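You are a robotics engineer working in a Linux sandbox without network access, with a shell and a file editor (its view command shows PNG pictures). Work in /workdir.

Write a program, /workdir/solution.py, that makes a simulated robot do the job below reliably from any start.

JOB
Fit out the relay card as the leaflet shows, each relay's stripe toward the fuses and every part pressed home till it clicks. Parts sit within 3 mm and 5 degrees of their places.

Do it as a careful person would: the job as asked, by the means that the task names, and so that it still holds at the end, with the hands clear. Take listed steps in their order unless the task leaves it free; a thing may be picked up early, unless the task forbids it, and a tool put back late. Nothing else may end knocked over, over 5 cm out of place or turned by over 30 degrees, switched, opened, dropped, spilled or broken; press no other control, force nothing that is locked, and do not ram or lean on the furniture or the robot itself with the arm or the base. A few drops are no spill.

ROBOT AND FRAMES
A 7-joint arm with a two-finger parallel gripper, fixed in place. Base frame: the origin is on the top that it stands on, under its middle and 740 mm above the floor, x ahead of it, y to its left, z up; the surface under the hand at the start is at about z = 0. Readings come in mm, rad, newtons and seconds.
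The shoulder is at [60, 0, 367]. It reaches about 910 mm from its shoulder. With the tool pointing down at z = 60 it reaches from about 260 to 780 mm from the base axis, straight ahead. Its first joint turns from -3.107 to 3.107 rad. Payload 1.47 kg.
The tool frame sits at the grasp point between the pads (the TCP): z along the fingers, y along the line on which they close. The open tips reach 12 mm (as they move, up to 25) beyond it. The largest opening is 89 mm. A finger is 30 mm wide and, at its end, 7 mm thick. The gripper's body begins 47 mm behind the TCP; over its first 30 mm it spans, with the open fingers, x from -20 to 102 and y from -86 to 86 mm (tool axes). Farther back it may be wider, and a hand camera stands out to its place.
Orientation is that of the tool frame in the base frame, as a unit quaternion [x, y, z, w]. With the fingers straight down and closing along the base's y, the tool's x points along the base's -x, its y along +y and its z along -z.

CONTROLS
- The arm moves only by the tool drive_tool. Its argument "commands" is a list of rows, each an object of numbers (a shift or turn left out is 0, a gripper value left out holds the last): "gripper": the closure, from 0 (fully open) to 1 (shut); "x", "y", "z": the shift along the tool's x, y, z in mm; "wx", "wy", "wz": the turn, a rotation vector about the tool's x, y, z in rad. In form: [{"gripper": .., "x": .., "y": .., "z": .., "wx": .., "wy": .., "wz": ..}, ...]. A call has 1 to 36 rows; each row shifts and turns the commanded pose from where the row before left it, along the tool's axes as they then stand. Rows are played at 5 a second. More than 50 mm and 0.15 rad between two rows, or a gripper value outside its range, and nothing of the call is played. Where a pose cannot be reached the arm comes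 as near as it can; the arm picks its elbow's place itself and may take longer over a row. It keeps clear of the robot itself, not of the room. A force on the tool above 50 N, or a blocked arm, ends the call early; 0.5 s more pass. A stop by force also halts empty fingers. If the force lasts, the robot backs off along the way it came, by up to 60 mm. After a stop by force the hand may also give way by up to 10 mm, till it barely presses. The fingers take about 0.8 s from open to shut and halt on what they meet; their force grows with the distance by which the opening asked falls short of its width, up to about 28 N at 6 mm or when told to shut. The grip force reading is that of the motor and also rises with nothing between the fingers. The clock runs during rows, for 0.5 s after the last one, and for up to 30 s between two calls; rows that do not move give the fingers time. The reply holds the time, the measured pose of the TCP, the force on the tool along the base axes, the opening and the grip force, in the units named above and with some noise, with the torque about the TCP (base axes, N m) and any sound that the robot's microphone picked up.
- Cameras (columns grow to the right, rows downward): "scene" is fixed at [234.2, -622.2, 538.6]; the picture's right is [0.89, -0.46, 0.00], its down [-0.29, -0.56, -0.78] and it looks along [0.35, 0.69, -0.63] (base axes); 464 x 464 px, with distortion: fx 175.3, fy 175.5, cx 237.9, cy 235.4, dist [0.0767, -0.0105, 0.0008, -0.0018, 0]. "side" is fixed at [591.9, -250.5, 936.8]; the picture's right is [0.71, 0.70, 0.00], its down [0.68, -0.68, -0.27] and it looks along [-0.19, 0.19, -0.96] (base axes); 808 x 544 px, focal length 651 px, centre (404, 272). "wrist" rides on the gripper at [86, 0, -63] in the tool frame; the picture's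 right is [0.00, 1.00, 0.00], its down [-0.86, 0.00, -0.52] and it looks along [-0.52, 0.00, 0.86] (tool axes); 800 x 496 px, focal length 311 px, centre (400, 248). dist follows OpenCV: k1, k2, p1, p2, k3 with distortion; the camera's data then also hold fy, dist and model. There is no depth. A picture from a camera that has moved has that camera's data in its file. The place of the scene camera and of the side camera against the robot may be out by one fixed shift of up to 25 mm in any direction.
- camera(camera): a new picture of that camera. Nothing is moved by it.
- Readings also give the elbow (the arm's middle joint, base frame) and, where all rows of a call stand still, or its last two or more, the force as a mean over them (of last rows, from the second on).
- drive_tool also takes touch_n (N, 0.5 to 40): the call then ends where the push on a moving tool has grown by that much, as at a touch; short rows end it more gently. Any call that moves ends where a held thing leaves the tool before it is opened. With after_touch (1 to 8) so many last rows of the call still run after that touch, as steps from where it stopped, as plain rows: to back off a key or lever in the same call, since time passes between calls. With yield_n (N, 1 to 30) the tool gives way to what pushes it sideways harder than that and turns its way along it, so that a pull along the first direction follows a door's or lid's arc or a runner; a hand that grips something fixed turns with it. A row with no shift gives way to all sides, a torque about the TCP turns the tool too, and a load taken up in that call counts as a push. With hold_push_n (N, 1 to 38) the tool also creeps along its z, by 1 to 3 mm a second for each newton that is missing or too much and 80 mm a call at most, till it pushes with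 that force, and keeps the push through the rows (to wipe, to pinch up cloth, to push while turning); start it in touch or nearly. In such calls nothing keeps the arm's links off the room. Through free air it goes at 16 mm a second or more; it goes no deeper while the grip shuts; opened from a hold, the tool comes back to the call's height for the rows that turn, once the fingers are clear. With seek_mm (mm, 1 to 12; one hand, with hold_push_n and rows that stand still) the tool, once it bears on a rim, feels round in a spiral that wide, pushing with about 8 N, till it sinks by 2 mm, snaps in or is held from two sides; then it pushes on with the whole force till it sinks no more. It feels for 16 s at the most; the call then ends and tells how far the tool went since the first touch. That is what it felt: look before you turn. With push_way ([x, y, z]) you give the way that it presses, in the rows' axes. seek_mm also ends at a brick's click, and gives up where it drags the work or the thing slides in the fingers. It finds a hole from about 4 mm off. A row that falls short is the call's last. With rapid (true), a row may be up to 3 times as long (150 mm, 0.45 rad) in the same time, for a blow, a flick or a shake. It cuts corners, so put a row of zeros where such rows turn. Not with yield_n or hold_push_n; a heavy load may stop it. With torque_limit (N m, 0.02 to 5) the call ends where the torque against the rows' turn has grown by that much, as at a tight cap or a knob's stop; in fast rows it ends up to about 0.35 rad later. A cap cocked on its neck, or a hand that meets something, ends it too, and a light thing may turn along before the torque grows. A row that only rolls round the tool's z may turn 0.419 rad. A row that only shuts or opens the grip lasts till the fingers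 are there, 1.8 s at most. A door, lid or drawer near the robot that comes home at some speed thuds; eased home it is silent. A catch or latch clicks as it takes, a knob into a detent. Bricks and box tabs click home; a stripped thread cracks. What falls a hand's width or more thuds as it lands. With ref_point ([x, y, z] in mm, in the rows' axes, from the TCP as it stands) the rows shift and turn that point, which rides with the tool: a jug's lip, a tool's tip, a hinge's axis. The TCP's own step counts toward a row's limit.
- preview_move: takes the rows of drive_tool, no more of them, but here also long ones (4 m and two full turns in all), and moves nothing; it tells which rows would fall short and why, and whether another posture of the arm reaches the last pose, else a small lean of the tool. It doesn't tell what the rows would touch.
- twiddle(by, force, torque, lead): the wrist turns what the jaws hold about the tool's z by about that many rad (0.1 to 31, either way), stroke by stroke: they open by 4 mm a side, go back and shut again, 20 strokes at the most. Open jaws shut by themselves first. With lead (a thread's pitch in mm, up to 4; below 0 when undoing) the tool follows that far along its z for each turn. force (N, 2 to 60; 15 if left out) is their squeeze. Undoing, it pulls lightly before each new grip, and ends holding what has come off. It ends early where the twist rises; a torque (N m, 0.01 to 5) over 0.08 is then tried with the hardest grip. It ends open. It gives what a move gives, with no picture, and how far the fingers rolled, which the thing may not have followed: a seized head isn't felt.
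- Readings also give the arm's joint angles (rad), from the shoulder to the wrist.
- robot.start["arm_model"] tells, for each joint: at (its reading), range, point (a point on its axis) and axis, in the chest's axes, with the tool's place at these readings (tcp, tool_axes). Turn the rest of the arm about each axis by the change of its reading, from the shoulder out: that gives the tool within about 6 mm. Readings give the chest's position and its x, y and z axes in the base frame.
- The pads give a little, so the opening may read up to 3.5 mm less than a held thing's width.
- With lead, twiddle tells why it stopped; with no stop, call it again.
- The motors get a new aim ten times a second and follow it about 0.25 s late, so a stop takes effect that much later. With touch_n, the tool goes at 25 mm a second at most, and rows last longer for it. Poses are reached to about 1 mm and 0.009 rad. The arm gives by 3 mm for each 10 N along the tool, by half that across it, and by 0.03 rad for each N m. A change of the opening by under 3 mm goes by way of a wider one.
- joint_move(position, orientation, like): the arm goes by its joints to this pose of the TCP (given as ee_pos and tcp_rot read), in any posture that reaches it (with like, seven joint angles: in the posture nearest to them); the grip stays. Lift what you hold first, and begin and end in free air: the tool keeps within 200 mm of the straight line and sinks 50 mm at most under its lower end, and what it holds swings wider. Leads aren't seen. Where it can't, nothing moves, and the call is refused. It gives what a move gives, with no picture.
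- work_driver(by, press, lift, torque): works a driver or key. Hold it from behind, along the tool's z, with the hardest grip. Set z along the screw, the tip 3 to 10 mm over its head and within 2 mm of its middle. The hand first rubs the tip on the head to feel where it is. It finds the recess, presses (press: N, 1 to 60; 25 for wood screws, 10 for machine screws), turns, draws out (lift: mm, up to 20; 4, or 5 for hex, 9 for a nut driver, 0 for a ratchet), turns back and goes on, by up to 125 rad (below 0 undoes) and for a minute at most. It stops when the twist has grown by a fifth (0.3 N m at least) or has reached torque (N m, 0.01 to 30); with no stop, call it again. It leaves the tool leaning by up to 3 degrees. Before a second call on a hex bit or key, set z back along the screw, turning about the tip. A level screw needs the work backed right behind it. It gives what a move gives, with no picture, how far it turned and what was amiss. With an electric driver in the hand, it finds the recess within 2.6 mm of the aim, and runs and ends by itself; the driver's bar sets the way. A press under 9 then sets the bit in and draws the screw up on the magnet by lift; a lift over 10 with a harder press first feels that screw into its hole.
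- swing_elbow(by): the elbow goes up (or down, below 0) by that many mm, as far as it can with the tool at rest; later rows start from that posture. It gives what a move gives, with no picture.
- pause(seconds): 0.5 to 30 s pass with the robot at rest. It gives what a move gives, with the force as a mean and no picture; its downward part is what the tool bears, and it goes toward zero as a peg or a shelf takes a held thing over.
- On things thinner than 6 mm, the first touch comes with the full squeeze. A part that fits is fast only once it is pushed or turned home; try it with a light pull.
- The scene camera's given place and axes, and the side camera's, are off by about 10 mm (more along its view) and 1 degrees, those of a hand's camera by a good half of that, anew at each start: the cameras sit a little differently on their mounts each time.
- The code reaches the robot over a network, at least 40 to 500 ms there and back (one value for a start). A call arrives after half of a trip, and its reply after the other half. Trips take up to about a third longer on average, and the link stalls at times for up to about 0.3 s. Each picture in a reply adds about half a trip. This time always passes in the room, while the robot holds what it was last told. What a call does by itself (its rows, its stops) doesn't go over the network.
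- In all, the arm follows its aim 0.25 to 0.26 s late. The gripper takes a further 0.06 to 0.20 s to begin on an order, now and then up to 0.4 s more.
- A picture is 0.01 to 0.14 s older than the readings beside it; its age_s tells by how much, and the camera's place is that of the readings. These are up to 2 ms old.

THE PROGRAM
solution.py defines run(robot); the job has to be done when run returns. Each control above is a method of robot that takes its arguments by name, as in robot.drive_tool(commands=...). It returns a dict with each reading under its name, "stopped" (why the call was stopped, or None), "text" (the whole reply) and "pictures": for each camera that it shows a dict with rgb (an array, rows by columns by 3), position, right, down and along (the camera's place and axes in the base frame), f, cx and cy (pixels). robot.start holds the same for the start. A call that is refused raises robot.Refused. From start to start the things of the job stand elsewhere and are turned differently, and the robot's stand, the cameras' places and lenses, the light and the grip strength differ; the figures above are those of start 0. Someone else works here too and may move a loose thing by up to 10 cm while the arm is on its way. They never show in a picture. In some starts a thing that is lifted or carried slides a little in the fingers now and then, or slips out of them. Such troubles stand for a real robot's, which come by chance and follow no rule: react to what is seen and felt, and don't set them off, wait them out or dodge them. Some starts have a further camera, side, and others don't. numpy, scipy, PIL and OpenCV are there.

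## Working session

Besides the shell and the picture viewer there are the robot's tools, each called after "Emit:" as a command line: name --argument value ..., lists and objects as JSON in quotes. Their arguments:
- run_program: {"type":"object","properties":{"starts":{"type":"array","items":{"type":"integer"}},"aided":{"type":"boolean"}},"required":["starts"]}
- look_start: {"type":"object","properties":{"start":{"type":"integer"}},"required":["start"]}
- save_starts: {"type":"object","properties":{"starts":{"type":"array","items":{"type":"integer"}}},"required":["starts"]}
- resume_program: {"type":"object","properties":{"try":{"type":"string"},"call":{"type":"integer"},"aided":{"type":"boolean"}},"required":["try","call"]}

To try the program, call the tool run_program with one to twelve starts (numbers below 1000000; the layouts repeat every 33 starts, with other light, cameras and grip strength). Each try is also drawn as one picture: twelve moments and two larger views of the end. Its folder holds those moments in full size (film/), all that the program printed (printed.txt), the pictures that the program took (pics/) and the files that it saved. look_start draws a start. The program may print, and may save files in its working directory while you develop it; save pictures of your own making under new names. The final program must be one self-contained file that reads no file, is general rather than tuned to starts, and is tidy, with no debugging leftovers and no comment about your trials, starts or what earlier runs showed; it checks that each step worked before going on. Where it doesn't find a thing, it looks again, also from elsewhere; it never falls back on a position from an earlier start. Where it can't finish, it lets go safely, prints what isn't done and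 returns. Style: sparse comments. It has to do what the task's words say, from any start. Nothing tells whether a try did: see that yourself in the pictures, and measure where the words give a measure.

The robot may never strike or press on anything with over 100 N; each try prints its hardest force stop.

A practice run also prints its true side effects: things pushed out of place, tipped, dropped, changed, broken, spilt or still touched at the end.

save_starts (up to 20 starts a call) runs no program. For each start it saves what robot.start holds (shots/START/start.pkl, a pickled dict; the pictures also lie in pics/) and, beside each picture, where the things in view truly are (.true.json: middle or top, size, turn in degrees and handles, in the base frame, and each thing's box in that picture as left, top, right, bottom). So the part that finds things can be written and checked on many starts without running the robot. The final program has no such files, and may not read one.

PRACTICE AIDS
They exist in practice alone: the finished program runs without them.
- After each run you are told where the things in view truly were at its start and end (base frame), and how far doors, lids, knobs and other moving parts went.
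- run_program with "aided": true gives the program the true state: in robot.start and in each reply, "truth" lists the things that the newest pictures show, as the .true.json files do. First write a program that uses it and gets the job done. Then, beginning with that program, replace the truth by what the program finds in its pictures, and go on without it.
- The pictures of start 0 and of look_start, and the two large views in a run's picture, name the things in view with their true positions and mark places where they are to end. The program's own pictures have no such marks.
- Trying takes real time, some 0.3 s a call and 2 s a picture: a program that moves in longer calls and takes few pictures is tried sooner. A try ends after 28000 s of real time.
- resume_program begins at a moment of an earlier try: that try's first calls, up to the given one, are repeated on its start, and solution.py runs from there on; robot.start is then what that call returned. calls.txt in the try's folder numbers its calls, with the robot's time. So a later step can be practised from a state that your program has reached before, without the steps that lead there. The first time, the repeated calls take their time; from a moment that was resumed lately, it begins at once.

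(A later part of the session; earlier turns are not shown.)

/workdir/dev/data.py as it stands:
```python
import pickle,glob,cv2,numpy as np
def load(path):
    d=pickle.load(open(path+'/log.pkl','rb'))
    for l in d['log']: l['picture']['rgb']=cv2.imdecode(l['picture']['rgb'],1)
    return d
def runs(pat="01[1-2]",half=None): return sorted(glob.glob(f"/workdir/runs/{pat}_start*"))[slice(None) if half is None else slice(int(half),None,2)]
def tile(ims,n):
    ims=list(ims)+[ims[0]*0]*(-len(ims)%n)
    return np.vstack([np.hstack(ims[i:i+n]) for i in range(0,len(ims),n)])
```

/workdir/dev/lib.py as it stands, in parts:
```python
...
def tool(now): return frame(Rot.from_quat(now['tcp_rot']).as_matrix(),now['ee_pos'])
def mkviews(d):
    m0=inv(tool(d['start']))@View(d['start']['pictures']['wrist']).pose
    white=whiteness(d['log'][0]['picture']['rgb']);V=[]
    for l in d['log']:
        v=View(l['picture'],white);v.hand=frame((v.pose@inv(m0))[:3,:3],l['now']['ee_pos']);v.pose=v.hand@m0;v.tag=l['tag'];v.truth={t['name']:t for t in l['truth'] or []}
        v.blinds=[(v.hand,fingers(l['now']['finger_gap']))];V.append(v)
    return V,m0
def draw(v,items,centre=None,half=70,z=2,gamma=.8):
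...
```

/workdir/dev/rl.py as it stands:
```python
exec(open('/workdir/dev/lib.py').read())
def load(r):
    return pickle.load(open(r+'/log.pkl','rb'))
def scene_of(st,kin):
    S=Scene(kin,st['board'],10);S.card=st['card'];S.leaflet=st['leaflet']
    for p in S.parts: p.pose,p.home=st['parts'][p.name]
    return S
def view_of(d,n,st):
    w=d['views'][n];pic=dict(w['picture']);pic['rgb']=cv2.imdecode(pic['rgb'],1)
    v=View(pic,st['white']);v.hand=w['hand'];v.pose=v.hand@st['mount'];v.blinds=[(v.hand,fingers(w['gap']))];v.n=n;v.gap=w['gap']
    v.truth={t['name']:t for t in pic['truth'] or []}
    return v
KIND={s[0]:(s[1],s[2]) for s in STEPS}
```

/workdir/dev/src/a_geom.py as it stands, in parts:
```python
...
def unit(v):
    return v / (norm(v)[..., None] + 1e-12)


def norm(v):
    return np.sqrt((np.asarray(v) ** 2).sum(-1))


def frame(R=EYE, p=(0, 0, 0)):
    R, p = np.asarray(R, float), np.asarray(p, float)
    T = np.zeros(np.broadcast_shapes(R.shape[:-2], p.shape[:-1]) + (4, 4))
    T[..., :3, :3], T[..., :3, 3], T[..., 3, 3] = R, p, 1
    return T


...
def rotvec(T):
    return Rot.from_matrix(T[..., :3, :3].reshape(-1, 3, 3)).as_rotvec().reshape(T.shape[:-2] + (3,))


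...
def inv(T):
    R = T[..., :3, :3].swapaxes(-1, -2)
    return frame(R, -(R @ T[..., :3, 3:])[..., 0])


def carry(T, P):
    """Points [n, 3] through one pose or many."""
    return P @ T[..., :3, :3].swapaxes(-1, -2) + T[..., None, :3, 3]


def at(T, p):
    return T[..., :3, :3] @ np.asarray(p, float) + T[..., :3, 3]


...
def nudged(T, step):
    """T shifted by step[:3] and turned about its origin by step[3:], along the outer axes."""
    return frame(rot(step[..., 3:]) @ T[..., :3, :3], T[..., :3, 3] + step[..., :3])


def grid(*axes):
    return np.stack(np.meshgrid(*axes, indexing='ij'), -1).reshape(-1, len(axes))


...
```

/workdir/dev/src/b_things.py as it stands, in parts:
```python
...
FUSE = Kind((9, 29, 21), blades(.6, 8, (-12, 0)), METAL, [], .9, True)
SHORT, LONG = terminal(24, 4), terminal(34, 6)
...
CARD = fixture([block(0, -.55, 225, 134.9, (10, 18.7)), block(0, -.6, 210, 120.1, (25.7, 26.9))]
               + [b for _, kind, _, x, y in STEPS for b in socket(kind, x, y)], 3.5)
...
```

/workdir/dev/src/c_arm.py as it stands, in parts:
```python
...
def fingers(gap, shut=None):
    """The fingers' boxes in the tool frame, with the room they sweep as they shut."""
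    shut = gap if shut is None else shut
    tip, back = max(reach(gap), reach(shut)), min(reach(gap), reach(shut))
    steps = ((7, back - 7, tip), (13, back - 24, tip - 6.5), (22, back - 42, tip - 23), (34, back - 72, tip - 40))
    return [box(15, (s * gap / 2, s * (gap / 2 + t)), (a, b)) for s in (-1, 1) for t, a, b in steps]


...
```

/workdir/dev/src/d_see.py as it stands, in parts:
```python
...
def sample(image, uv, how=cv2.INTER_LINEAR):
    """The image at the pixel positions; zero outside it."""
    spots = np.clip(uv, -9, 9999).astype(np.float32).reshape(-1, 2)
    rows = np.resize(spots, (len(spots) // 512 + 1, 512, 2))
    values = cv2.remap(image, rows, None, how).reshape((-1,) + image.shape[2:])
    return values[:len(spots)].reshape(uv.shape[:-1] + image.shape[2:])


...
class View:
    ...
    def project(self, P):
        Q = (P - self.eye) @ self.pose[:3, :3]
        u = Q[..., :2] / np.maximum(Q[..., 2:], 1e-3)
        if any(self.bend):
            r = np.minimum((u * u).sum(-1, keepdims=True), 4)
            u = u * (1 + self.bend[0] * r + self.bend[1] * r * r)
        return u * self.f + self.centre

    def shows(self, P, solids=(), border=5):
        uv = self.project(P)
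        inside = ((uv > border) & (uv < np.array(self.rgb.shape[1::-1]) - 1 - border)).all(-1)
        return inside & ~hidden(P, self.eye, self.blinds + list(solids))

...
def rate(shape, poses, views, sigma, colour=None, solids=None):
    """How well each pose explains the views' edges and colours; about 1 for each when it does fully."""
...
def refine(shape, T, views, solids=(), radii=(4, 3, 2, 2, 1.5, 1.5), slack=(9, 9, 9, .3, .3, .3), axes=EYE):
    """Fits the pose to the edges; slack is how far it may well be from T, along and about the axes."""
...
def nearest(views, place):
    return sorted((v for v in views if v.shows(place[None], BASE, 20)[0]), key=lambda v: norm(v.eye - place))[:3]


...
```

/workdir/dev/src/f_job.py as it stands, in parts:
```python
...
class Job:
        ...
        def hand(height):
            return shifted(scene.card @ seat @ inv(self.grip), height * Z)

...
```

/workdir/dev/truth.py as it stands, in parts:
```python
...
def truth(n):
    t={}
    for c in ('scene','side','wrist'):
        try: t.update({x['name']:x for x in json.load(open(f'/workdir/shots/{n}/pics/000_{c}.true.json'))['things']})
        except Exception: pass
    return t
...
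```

```bash
cd /workdir/dev; cat >> src/d_see.py <<'E'


def in_hand(kind, colour, grip, view, down):
    """The grip as the view shows it, or None if the part isn't held like that at all.

    One view hardly shows the distance, so the part is taken to slide mostly along down, in the tool frame.
    """
    axes = np.array([np.cross(Y, unit(down)), Y, unit(down)]).T
    across = .1 + 3 * (1 - norm(down))
    steps = grid([-6, -3, 0, 3, 6], [0], np.arange(-6, 15, 1.5), [0], np.arange(-.6, .61, .1), [0])
    tries = view.hand @ nudged(grip, np.c_[steps[:, :3] @ axes.T, steps[:, 3:]])
    doubt = np.abs(steps) @ [.008 / (.1 + across), 0, .004, 0, .3, 0]
    best = np.argsort(doubt - rate(kind.rough, tries, [view], 2.5, colour))[:60]
    best = best[np.argsort(doubt[best] - rate(kind.shape, tries[best], [view], 2., colour, []))[:4]]
    axes = view.hand[:3, :3] @ axes
    fits = [refine(kind.shape, view.hand @ grip, [view], [], (3, 2, 1.5), (.1, .2, .2, .005, .01, .005), axes)]
    fits += [refine(kind.shape, T, [view], slack=(across, .2, 1, .005, .1, .005), axes=axes) for T in tries[best]]
    scores = rate(kind.shape, np.array(fits), [view], 1., colour, []) - np.r_[-.1, doubt[best]]
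    return inv(view.hand) @ fits[scores.argmax()] if scores.max() > .4 else None
E
cat > t.py <<'E'
exec(open('/workdir/dev/rl.py').read())
rng=np.random.default_rng(0)
for r in ('013_start0','013_start2'):
    d=load(r)
    for l in d['log']:
        if l['f']=='pick': H0=l['state']['parts'][l['args'][1][1]][0]@inv(l['args'][2][1])
        if l['f']=='insert': g0=None
        if l['f']=='in_hand':
            name=l['args'][1][1];v=view_of(d,l['args'][3][1],l['state']);g=l['args'][2];o=l['out'];k,col=KIND[name]
            if g0 is None: g0=g
            c=at(inv(v.hand),v.truth[name]['centre'])
            if norm(c)>60: continue
            v.blinds=[(v.hand,fingers(v.gap-3))];down=-(H0[2,:3]+v.hand[2,:3])/2*[1,0,1]
            t0=time.time();s=''
            for step in [np.zeros(6),np.r_[-4*unit(down),0,0,0],np.r_[-1.2*unit(down),0,0,0],np.r_[-3*unit(down),0,.15,0]]:
                T=in_hand(k,col,nudged(g0,step),v,down)
                s+=' %s %4.1f |'%((at(T,-Z*k.legs/2)-c)[::2],np.degrees(rotvec(T@inv(g0)))[1])
            print(r[-1],name[:6],v.n,v.truth[name].get('tilt'),'%.0f'%np.degrees(np.arccos((v.hand@g0)[2,2])),'pick err',(at(g0,-Z*k.legs/2)-c)[::2],s,'%.1fs'%((time.time()-t0)/4))
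E
cd /workdir/runs; python3 ../dev/t.py
```

```text
0 orange 23 1 0 pick err [ 0.27 -0.45]  [ 0.25 -0.48]  0.1 | [ 0.18 -0.3 ] -0.6 | [ 0.34 -1.41]  0.0 | [ 0.29 -0.61]  0.3 | 0.9s
0 orange 24 1 1 pick err [ 0.03 -0.06]  [ 0.  -0.2]  0.0 | [ 0.05 -0.28]  0.1 | [ 0.13 -0.94]  0.1 | [ 0.04 -0.27]  0.2 | 0.9s
0 blue r 31 1 0 pick err [-0.32 -0.43]  [-0.31 -0.26] -0.2 | [-0.34 -0.02]  0.1 | [-0.24 -1.23] -0.2 | [-0.34 -0.04]  0.0 | 0.8s
0 blue r 32 1 0 pick err [-0.46 -0.63]  [-0.49 -0.57] -0.4 | [-0.52 -0.54] -0.6 | [-0.52 -0.55] -0.6 | [-0.52 -0.55] -0.6 | 0.8s
0 blue r 33 0 1 pick err [-0.21 -0.73]  [-0.23 -0.66] -0.4 | [-0.26 -0.63] -0.5 | [-0.26 -0.64] -0.5 | [-0.26 -0.64] -0.5 | 1.0s
2 orange 19 1 0 pick err [-0.08  0.26]  [-0.11  0.12]  0.3 | [-0.13 -0.31] -0.4 | [ 0.   -0.82]  0.5 | [-0.12 -0.34] -0.4 | 0.8s
2 orange 20 1 2 pick err [0.21 0.15]  [ 0.18 -0.  ]  0.4 | [ 0.17 -0.39] -0.2 | [ 0.25 -0.7 ] -0.3 | [ 0.17 -0.41] -0.3 | 0.8s
2 orange 27 1 0 pick err [-0.26 -2.89]  [-0.3   0.13] -0.1 | [-0.25 -0.05]  0.2 | [-0.29  0.17] -0.0 | [-0.04  0.06]  2.8 | 0.9s
2 orange 28 1 2 pick err [-0.4 -2. ]  [-0.36  1.01]  0.1 | [-0.31  0.96]  0.6 | [-0.12  0.88]  2.8 | [0.16 0.71]  5.8 | 1.0s
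2 orange 29 2 2 pick err [-0.26 -2.41]  [-0.23  0.59] -0.0 | [-0.17  0.53]  0.6 | [0.02 0.46]  2.8 | [0.32 0.29]  6.1 | 0.9s
2 blue r 69 1 0 pick err [-0.03  0.14]  [-1.48  2.65]  1.1 | [-1.5  2.8]  1.6 | [-1.47  2.72]  1.3 | [-1.6   3.23]  2.7 | 0.9s
2 blue r 70 6 6 pick err [ 0.13 -0.3 ]  [-1.12  2.11]  1.4 | [-1.17  2.32]  2.1 | [-1.15  2.25]  1.9 | [-1.28  2.83]  3.9 | 1.1s
2 white  94 0 0 pick err [-0.27  0.35]  [-0.34  0.27] -0.4 | [-0.36  0.25] -0.5 | [-0.36  0.25] -0.5 | [-0.36  0.25] -0.6 | 1.1s
2 white  95 1 0 pick err [-0.25  0.35]  [-0.31  0.27] -0.3 | [-0.32  0.25] -0.5 | [-0.32  0.24] -0.5 | [-0.23  0.01]  1.0 | 0.9s
2 red fu 106 1 0 pick err [-0.17 -0.31]  [-0.13 -0.14]  0.1 | [-0.95  0.88]  1.0 | [-0.85  0.77]  0.9 | [-0.77  0.7 ]  1.8 | 0.5s
2 red fu 107 1 0 pick err [ 0.12 -0.68]  [ 0.16 -0.51]  0.1 | [-0.67  0.52]  1.0 | [-0.57  0.41]  0.9 | [-3.77  3.87]  4.6 | 0.5s
```

```bash
cd /workdir; grep -v 'agreement\|snap V\|  rate' runs/013_start2/trace.txt | grep -v 'REFUSED' | cut -c1-200 | grep -A75 'attempt  red fuse' | grep -v 'still_there\|=locate' | sed -n 1,100p; cat > /workdir/dev/t.py <<'E'
exec(open('/workdir/dev/rl.py').read())
d=load('/workdir/runs/013_start2')
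for i,l in enumerate(d['log']):
    if l['f']=='drive_home':
        for m in d['log'][i+1:i+3]:
            if 'n' in m: print(l['args'][1],m['n'],'toolz',tool(m['out'])[:3,2],'F',m['out']['contact_force'],m['out']['stopped'],m['out'].get('heard'))
E
python3 dev/t.py
```

```text
 attempt  red fuse
  locate  red fuse
   search  red [596.4  -0.   13.6] [V98 V99 V100] .. -> [T[596.7   0.1  13.4] r[-50.9  79.7  50.9] 1.76 0.78] 2s
   search  green [561.2 -51.8  13.1] [V98 V99 V100] .. -> [T[561.2 -51.7  13.5] r[ 98.9  45.1 -98.1] 1.67 0.56] 1s
  plan  red fuse True -> None 1s
  plan  red fuse False -> Plan c1.2 w29 g43 tilt90 at[ 0.   0.  21.9] way[ 0. -0.  1.] 1s
  pick  red fuse Plan c1.2 w29 g43 tilt90 at[ 0.   0.  21.9] way[ 0. -0.  1.]
   #689 drive n5  [597.8   0.3  84.4] F [-0.1  0.7  0.1] g 43.1 0.1  
   #691 drive n6 4 [597.5  -0.3  62.9] F [-0.1  0.   0.2] g 43.1 0.0  
   #692 drive n7 4 [598.2   0.7  39.5] F [-0.4 -0.2 -0.3] g 43.1 0.1  
   #693 drive n2  [596.3  -0.5  39.6] F [-0.6 -0.6 -1.2] g 43.1 0.1  
   #694 drive n2  [596.6   0.9  39.8] F [ 0.2 -0.1  0.9] g 43.1 0.0  
   #695 drive n2  [597.2  -0.   38.4] F [ 1.3 -0.6 -0.2] g 43.1 0.0  
   #696 drive n2  [596.3  -0.3  39.7] F [0.2 0.6 0. ] g 43.1 0.1  
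   #697 drive n3 4 [595.8  -0.5  35.5] F [-0.2  0.   0.3] g 43.1 0.0  
   #698 drive n2  [597.3   0.2  34.6] F [-0.1  0.6 -0.4] g 43.1 0.1  
   #699 drive n2  [597.5   0.1  35.5] F [-0.1 -0.4 -0.1] g 43.1 0.0  
   #700 drive n2  [596.2  -0.3  34.5] F [-0.1 -0.7 -0.2] g 43.1 0.1  
   #701 drive n2  [597.4   0.1  35.5] F [-0.5  0.3  0.1] g 43.1 0.0  
   #702 drive n5  [597.3  -0.   35.4] F [0.1 0.2 0.1] g 29.2 28.2  
   #703 drive n10 12 [598.1   1.5  86.8] F [-0.9  0.8 -0.1] g 29.2 27.8  
  set_down 
   #706 drive n6  [403.9 135.5  65.5] F [-0.1 -0.2  0. ] g 28.6 28.0  
   #707 drive n7 3 [404.9 135.1  38.4] F [-0.2 -0.4 -0.4] g 28.6 27.9  
   #708 drive n15 2.5 [404.8 135.1  37.8] F [ 0.7 -0.5  0. ] g 28.6 27.7 stopped in row 2: the force on the tool changed by as much as was aske 
   let_go  40.60
    #709 drive n5  [404.8 135.2  37.7] F [ 0.  -0.8  0.2] g 40.8 0.1  
    #710 drive n5  [404.  135.1  81.9] F [-1.3 -0.6 -0.2] g 40.8 0.1  
 =attempt -> False 58s
 attempt  red fuse
  locate  red fuse
   search  red [404.9 135.2  15.7] [V102 V103 V104] .. -> [T[404.6 135.   13.3] r[ 91.9  52.7 -90. ] 1.76 0.81] 2s
  plan  red fuse True -> Plan c5.5 w29 g43 tilt30 at[-12.    0.   23.3] way[-0.  0.  1.] 0s
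  pick  red fuse Plan c5.5 w29 g43 tilt30 at[-12.    0.   23.3] way[-0.  0.  1.]
   #729 drive n5  [398.9 122.3  85.6] F [-0.4  0.6 -0.9] g 43.4 0.1  
   #731 drive n6 4 [397.5 122.2  62.7] F [-0.3 -0.4 -0.1] g 43.4 0.0  
   #732 drive n7 4 [397.6 121.9  39.4] F [0.5 0.8 0.4] g 43.4 0.1  
   #733 drive n2  [396.9 122.8  38.5] F [0.1 0.3 0.1] g 43.4 0.0  
   #734 drive n2  [397.7 121.7  39.4] F [-0.2 -0.4 -0.1] g 43.4 0.0  
   #735 drive n2  [397.2 122.7  39.4] F [-0.4 -0.1  0.2] g 43.4 0.1  
   #736 drive n3 4 [397.2 122.8  34.3] F [-0.6  0.1  0. ] g 43.4 0.0  
   #737 drive n2  [396.9 122.9  35.4] F [-0.2  0.8  0.6] g 43.4 0.0  
   #738 drive n5  [396.9 122.9  35.4] F [ 0.   0.5 -0.3] g 28.9 28.0  
   #739 drive n10 12 [396.8 123.5  85.4] F [ 0.4 -0.6 -1. ] g 28.9 28.1  
  insert  red fuse
   in_hand  red fuse T[-12.3   0.   23.3] r[  -0. -150.   -0.] V106 -> T[-12.2   0.   23.5] r[  -0.  -149.7   -0. ] 2s
   follow_card  [V106] -> True 0s
   #745 drive n6  [401.1 -52.2  90.4] F [-0.3 -0.2  0.1] g 28.9 27.8  
   in_hand  red fuse T[-12.2   0.   23.5] r[  -0.  -149.7   -0. ] V107 -> T[-12.2   0.1  23.5] r[  -0.  -149.5   -0.1] 3s
   follow_card  [V107] -> True 0s
   #747 drive n4 8 [400.2 -52.9  81.4] F [-0.2  0.1 -0.7] g 28.9 27.7  
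   #748 drive n2  [401.2 -52.1  79.2] F [ 0.5 -0.1  0.1] g 28.9 27.5  
   #749 drive n2  [401.  -53.8  79.3] F [0.4 0.9 0.7] g 28.9 28.2  
   #750 drive n2  [400.1 -52.9  80.1] F [-0.6  0.  -0.5] g 28.9 28.2  
   #751 drive n2  [401.8 -51.6  79. ] F [0.6 0.1 0.2] g 28.9 28.5  
   #752 drive n2  [401.6 -53.   78.7] F [-0.3  0.6  0.5] g 28.9 27.8  
   #753 drive n16 9 [401.1 -52.9  70.4] F [-0.2  0.   0.5] g 28.9 28.3 stopped in row 14: the force on the tool changed by as much as was ask 
   drive_home  red fuse 65.39
    #754 drive n13 17.5 [401.3 -53.1  65.3] F [-0.4  1.2  1.5] g 28.9 28.3 stopped in row 12: the force on the tool changed by as much as was ask snap
    let_go  38.00
     #755 drive n5  [401.2 -53.   65.3] F [ 0.4 -0.1 -0.1] g 37.7 0.1  
  inspect  red fuse
   follow_card  [V108 V109] -> True 0s
   misfit  red fuse -> 0.63 0s
  =inspect -> True 15s
 =attempt -> True 116s
 attempt  yellow fuse
  locate  yellow fuse
   #766 drive n4  [ 560.7 -344.6   95.5] F [ 0.3 -0.2  0.5] g 88.6 0.1  
   #770 drive n4  [ 559.7 -370.4   98.1] F [-0.7  0.5  0.7] g 88.6 0.1  
   #774 drive n4  [ 569.4 -354.5   98.6] F [-0.1 -0.2  0.7] g 88.6 0.1  
   search  yellow [ 577.1 -357.5    9.3] [V110 V111 V112] .. -> [T[ 576.6 -358.6    8.7] r[ 55.2  74.1 -28.2] 1.56 0.98] 2s
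  plan  yellow fuse True -> None 0s
  plan  yellow fuse False -> Plan c2.9 w29 g43 tilt90 at[ 0.   0.  26.8] way[-0.3 -0.2  0.9] 0s
  pick  yellow fuse Plan c2.9 w29 g43 tilt90 at[ 0.   0.  26.8] way[-0.3 -0.2  0.9]
   #776 drive n5  [ 569.4 -354.4   98.6] F [ 0.2  0.4 -0.3] g 43.0 0.0  
   #779 drive n5  [ 557.5 -372.7   82.4] F [-0.4  0.   0. ] g 43.0 0.2  
   #781 drive n6 4 [ 563.7 -369.    61.5] F [ 0.  -0.4  0.3] g 43.0 0.1  
   #782 drive n2  [ 562.  -369.3   60.3] F [ 0.4  1.4 -0.3] g 43.0 0.0  
   #783 drive n7 4 [ 567.6 -364.5   36.5] F [-0.9  1.  -0.2] g 43.0 0.0  
   #784 drive n2  [ 569.3 -365.    38.9] F [-0.2  0.4 -0.2] g 43.0 0.1  
   #785 drive n2  [ 568.9 -363.9   37.8] F [ 0.  -0.6  0.2] g 43.0 0.1  
   #786 drive n2  [ 569.2 -364.7   37.7] F [ 0.7 -0.5  0.1] g 43.0 0.1  
   #787 drive n3 4 [ 569.9 -364.1   33.6] F [0.6 0.  0.2] g 43.0 0.1  
   #788 drive n2  [ 570.4 -364.5   34.1] F [0.  1.  0.7] g 43.0 0.0  
   #789 drive n2  [ 569.8 -363.8   34.1] F [ 1.4 -0.1  0.1] g 43.0 0.1  
   #790 drive n5  [ 569.8 -363.8   34.1] F [ 0.8 -0.3  0. ] g 28.7 27.7  
   #791 drive n10 12 [ 565.3 -366.8   54.8] F [ 0.8 -0.1  0.7] g 0.0 22.8 stopped in row 6: the held thing left the tool; the commanded pose is  
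   !! pick Trouble('stopped in row 6: the held thing left the tool; the commanded pose is now the measured one')
  !! attempt Trouble('stopped in row 6: the held thing left the tool; the commanded pose is now the measured one')
 attempt  yellow fuse
  locate  yellow fuse
   search  yellow [ 572.1 -361.6   25. ] [V114 V115 V116] .. -> [T[ 571.2 -363.4    4.5] r[ 31.3  87.9 -29.2] 1.01 0.49] 2s
  plan  yellow fuse True -> None 0s
  plan  yellow fuse False -> None 0s
  plan  yellow fuse False -> Plan c5.5 w34 g48 tilt92 at[ 0.  -5.9 23.3] way[-0.  0.  1.] 3s
  pick  yellow fuse Plan c5.5 w34 g48 tilt92 at[ 0.  -5.9 23.3] way[-0.  0.  1.]
   #809 drive n5  [ 567.5 -359.1   78.5] F [ 0.2 -0.8 -0.1] g 47.4 0.0  
('part', 'orange relay') 96 toolz [-0.02  0.01 -1.  ] F [-1.5, -1.0, 2.1] stopped in row 8: the force on the tool changed by as much as was asked; the commanded pose now lies on the row's line, as far along as the tool got None
('part', 'orange relay') 97 toolz [-0.02  0.01 -1.  ] F [-1.3, -0.8, 1.6] stopped in row 13: the force on the tool changed by as much as was asked; the commanded pose now lies on the row's line, as far along as the tool got None
('part', 'orange relay') 161 toolz [-0.02  0.02 -1.  ] F [-6.3, -2.2, 14.7] None snap
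('part', 'blue relay') 481 toolz [-0.56 -0.56 -0.61] F [-2.5, -0.2, 2.1] stopped in row 11: the force on the tool changed by as much as was asked; the commanded pose now lies on the row's line, as far along as the tool got None
('part', 'blue relay') 482 toolz [-0.56 -0.56 -0.61] F [-2.4, -1.0, 1.5] stopped in row 12: the force on the tool changed by as much as was asked; the commanded pose now lies on the row's line, as far along as the tool got None
('part', 'white relay') 663 toolz [-0.19 -0.18 -0.97] F [-2.5, 2.0, 11.6] None snap
('part', 'red fuse') 754 toolz [-0.37  0.36 -0.86] F [-0.4, 1.2, 1.5] stopped in row 12: the force on the tool changed by as much as was asked; the commanded pose now lies on the row's line, as far along as the tool got snap
```

```bash
cd /workdir/dev; cat > t.py <<'E'
exec(open('/workdir/dev/lib.py').read())
D=pickle.load(open('err.pkl','rb'))
D=[x for x in D]
dr=[(a,b) for a,b in zip(D,D[1:]) if b[2]=='drive_tool' and b[1]==a[1]+1 and a[0]==b[0] and norm(b[6])>.3]
E0=np.array([a[3][:3] for a,b in dr]);E1=np.array([b[3][:3] for a,b in dr]);C=np.array([b[6] for a,b in dr])
for lo,hi in (.3,1),(1,2.2),(2.2,6),(6,20),(20,200):
    k=(norm(C)>lo)&(norm(C)<=hi)
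    A=np.c_[E0[k].ravel(),unit(C[k]).ravel()];x=np.linalg.lstsq(A,E1[k].ravel(),rcond=None)[0]
    print(lo,hi,k.sum(),'sd',E1[k].std(0),'coef prev,dir',x,'resid',(E1[k].ravel()-A@x).std())
# backlash regression
for f in ('drive_tool','joint_move'):
    S=[x for x in D if x[2]==f and norm(x[5])>.003]
    A=np.concatenate([(x[4]*np.tanh(x[5]/.002))[:3] for x in S]);y=np.concatenate([x[3][:3] for x in S])
    b=np.linalg.lstsq(A,y,rcond=None)[0];print(f,b*1e3,y.std(),(y-A@b).std())
S=[x for x in D if x[2]=='drive_tool']
Q=np.array([np.linalg.pinv(x[4]/np.r_[[300]*3,[1]*3][:,None])@(x[3]/np.r_[[300]*3,[1]*3]) for x in S]);print(Q.std(0)*1e3,np.abs(Q).max(0)*1e3)
S=[x for x in D if x[2]=='joint_move']
Q=np.array([np.linalg.pinv(x[4]/np.r_[[300]*3,[1]*3][:,None])@(x[3]/np.r_[[300]*3,[1]*3]) for x in S]);print(Q.std(0)*1e3,np.abs(Q).max(0)*1e3)
E
python3 t.py
```

```text
0.3 1 176 sd [0.51 0.44 0.56] coef prev,dir [0.61 0.05] resid 0.43924117388942435
1 2.2 102 sd [0.54 0.45 0.54] coef prev,dir [0.6  0.07] resid 0.40471787988378505
2.2 6 52 sd [0.5  0.44 0.5 ] coef prev,dir [0.41 0.04] resid 0.4594676790620156
6 20 46 sd [0.48 0.64 0.47] coef prev,dir [ 0.4 -0. ] resid 0.5178200628496338
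20 200 314 sd [0.77 0.72 0.69] coef prev,dir [0.24 0.01] resid 0.7172679164687166
drive_tool [   0.53    0.18    0.37    0.33    0.51    0.34 5204.27] 0.6334645269973181 0.6222192035507488
joint_move [    0.2      0.13     0.18     0.15     0.73     0.07 -1738.76] 0.34281114538380325 0.3329411212513263
[8.43 3.29 7.11 3.58 4.61 4.33 5.88] [52.18 13.84 47.28 12.79 23.46 18.22 28.73]
[4.23 2.01 4.13 2.74 7.61 3.37 8.05] [34.42  6.88 39.75 10.2  38.9  15.02 38.94]
```

```bash
cd /workdir/dev; cat > t.py <<'E'
exec(open('/workdir/dev/lib.py').read())
cal=pickle.load(open('cal.pkl','rb'));fits=pickle.load(open('fits.pkl','rb'))
ims=[]
for r in runs('01[12]')[:13:2]:
    d=load(r);card,mount=cal[r];V,m0=mkviews(d)
    for v in V: v.pose=v.hand@mount
    out=[]
    def stats(P,vs):
        px=np.concatenate([sample(v.rgb,v.project(P[v.shows(P,[(card,CARD.boxes)])])) for v in vs]);h=cv2.cvtColor(px[None],cv2.COLOR_RGB2HSV)[0]
        h=h[(h[:,0]>80)&(h[:,0]<190)&(h[:,1]>.2)]
        return ' h%s s%.2f v%3.0f |'%(np.percentile(h[:,0],[10,50,90]).round(),np.median(h[:,1]),np.median(h[:,2]))
    s=stats(carry(card,grid(np.arange(-100,100,3),np.arange(-55,55,3),[27.3])),nearest(V,card[:3,3]))
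    for n,k in ('green fuse',FUSE),('long terminal block',LONG):
        T=fits[r,n];s+=stats(carry(T,k.shape.skin[(k.shape.normal@T[2,:3])>.5]),nearest(V,T[:3,3]))
    print(r[-7:],s)
    ims+=[draw(nearest(V,p)[0],[],p,80,2) for p in (card[:3,3]+20*Z,fits[r,'green fuse'][:3,3],fits[r,'long terminal block'][:3,3])]
cv2.imwrite('a.jpg',tile(ims[:12],6))
E
python3 t.py
```

```text
start36  h[143. 146. 150.] s0.54 v 72 | h[135. 136. 137.] s0.63 v142 | h[134. 135. 137.] s0.59 v140 |
start52  h[140. 143. 147.] s0.50 v 58 | h[132. 135. 137.] s0.59 v 98 | h[132. 134. 143.] s0.53 v 86 |
start71  h[143. 145. 148.] s0.46 v 64 | h[134. 135. 137.] s0.63 v101 | h[134. 135. 144.] s0.56 v100 |
start76  h[141. 144. 147.] s0.49 v 66 | h[134. 135. 136.] s0.55 v128 | h[132. 134. 138.] s0.46 v125 |
start82  h[141. 145. 149.] s0.53 v 60 | h[133. 134. 135.] s0.61 v 91 | h[134. 135. 136.] s0.60 v103 |
start88  h[143. 146. 149.] s0.50 v 83 | h[134. 135. 136.] s0.60 v130 | h[135. 136. 144.] s0.50 v134 |
start96  h[143. 146. 149.] s0.56 v 65 | h[136. 140. 145.] s0.35 v141 | h[134. 136. 137.] s0.61 v102 |
```

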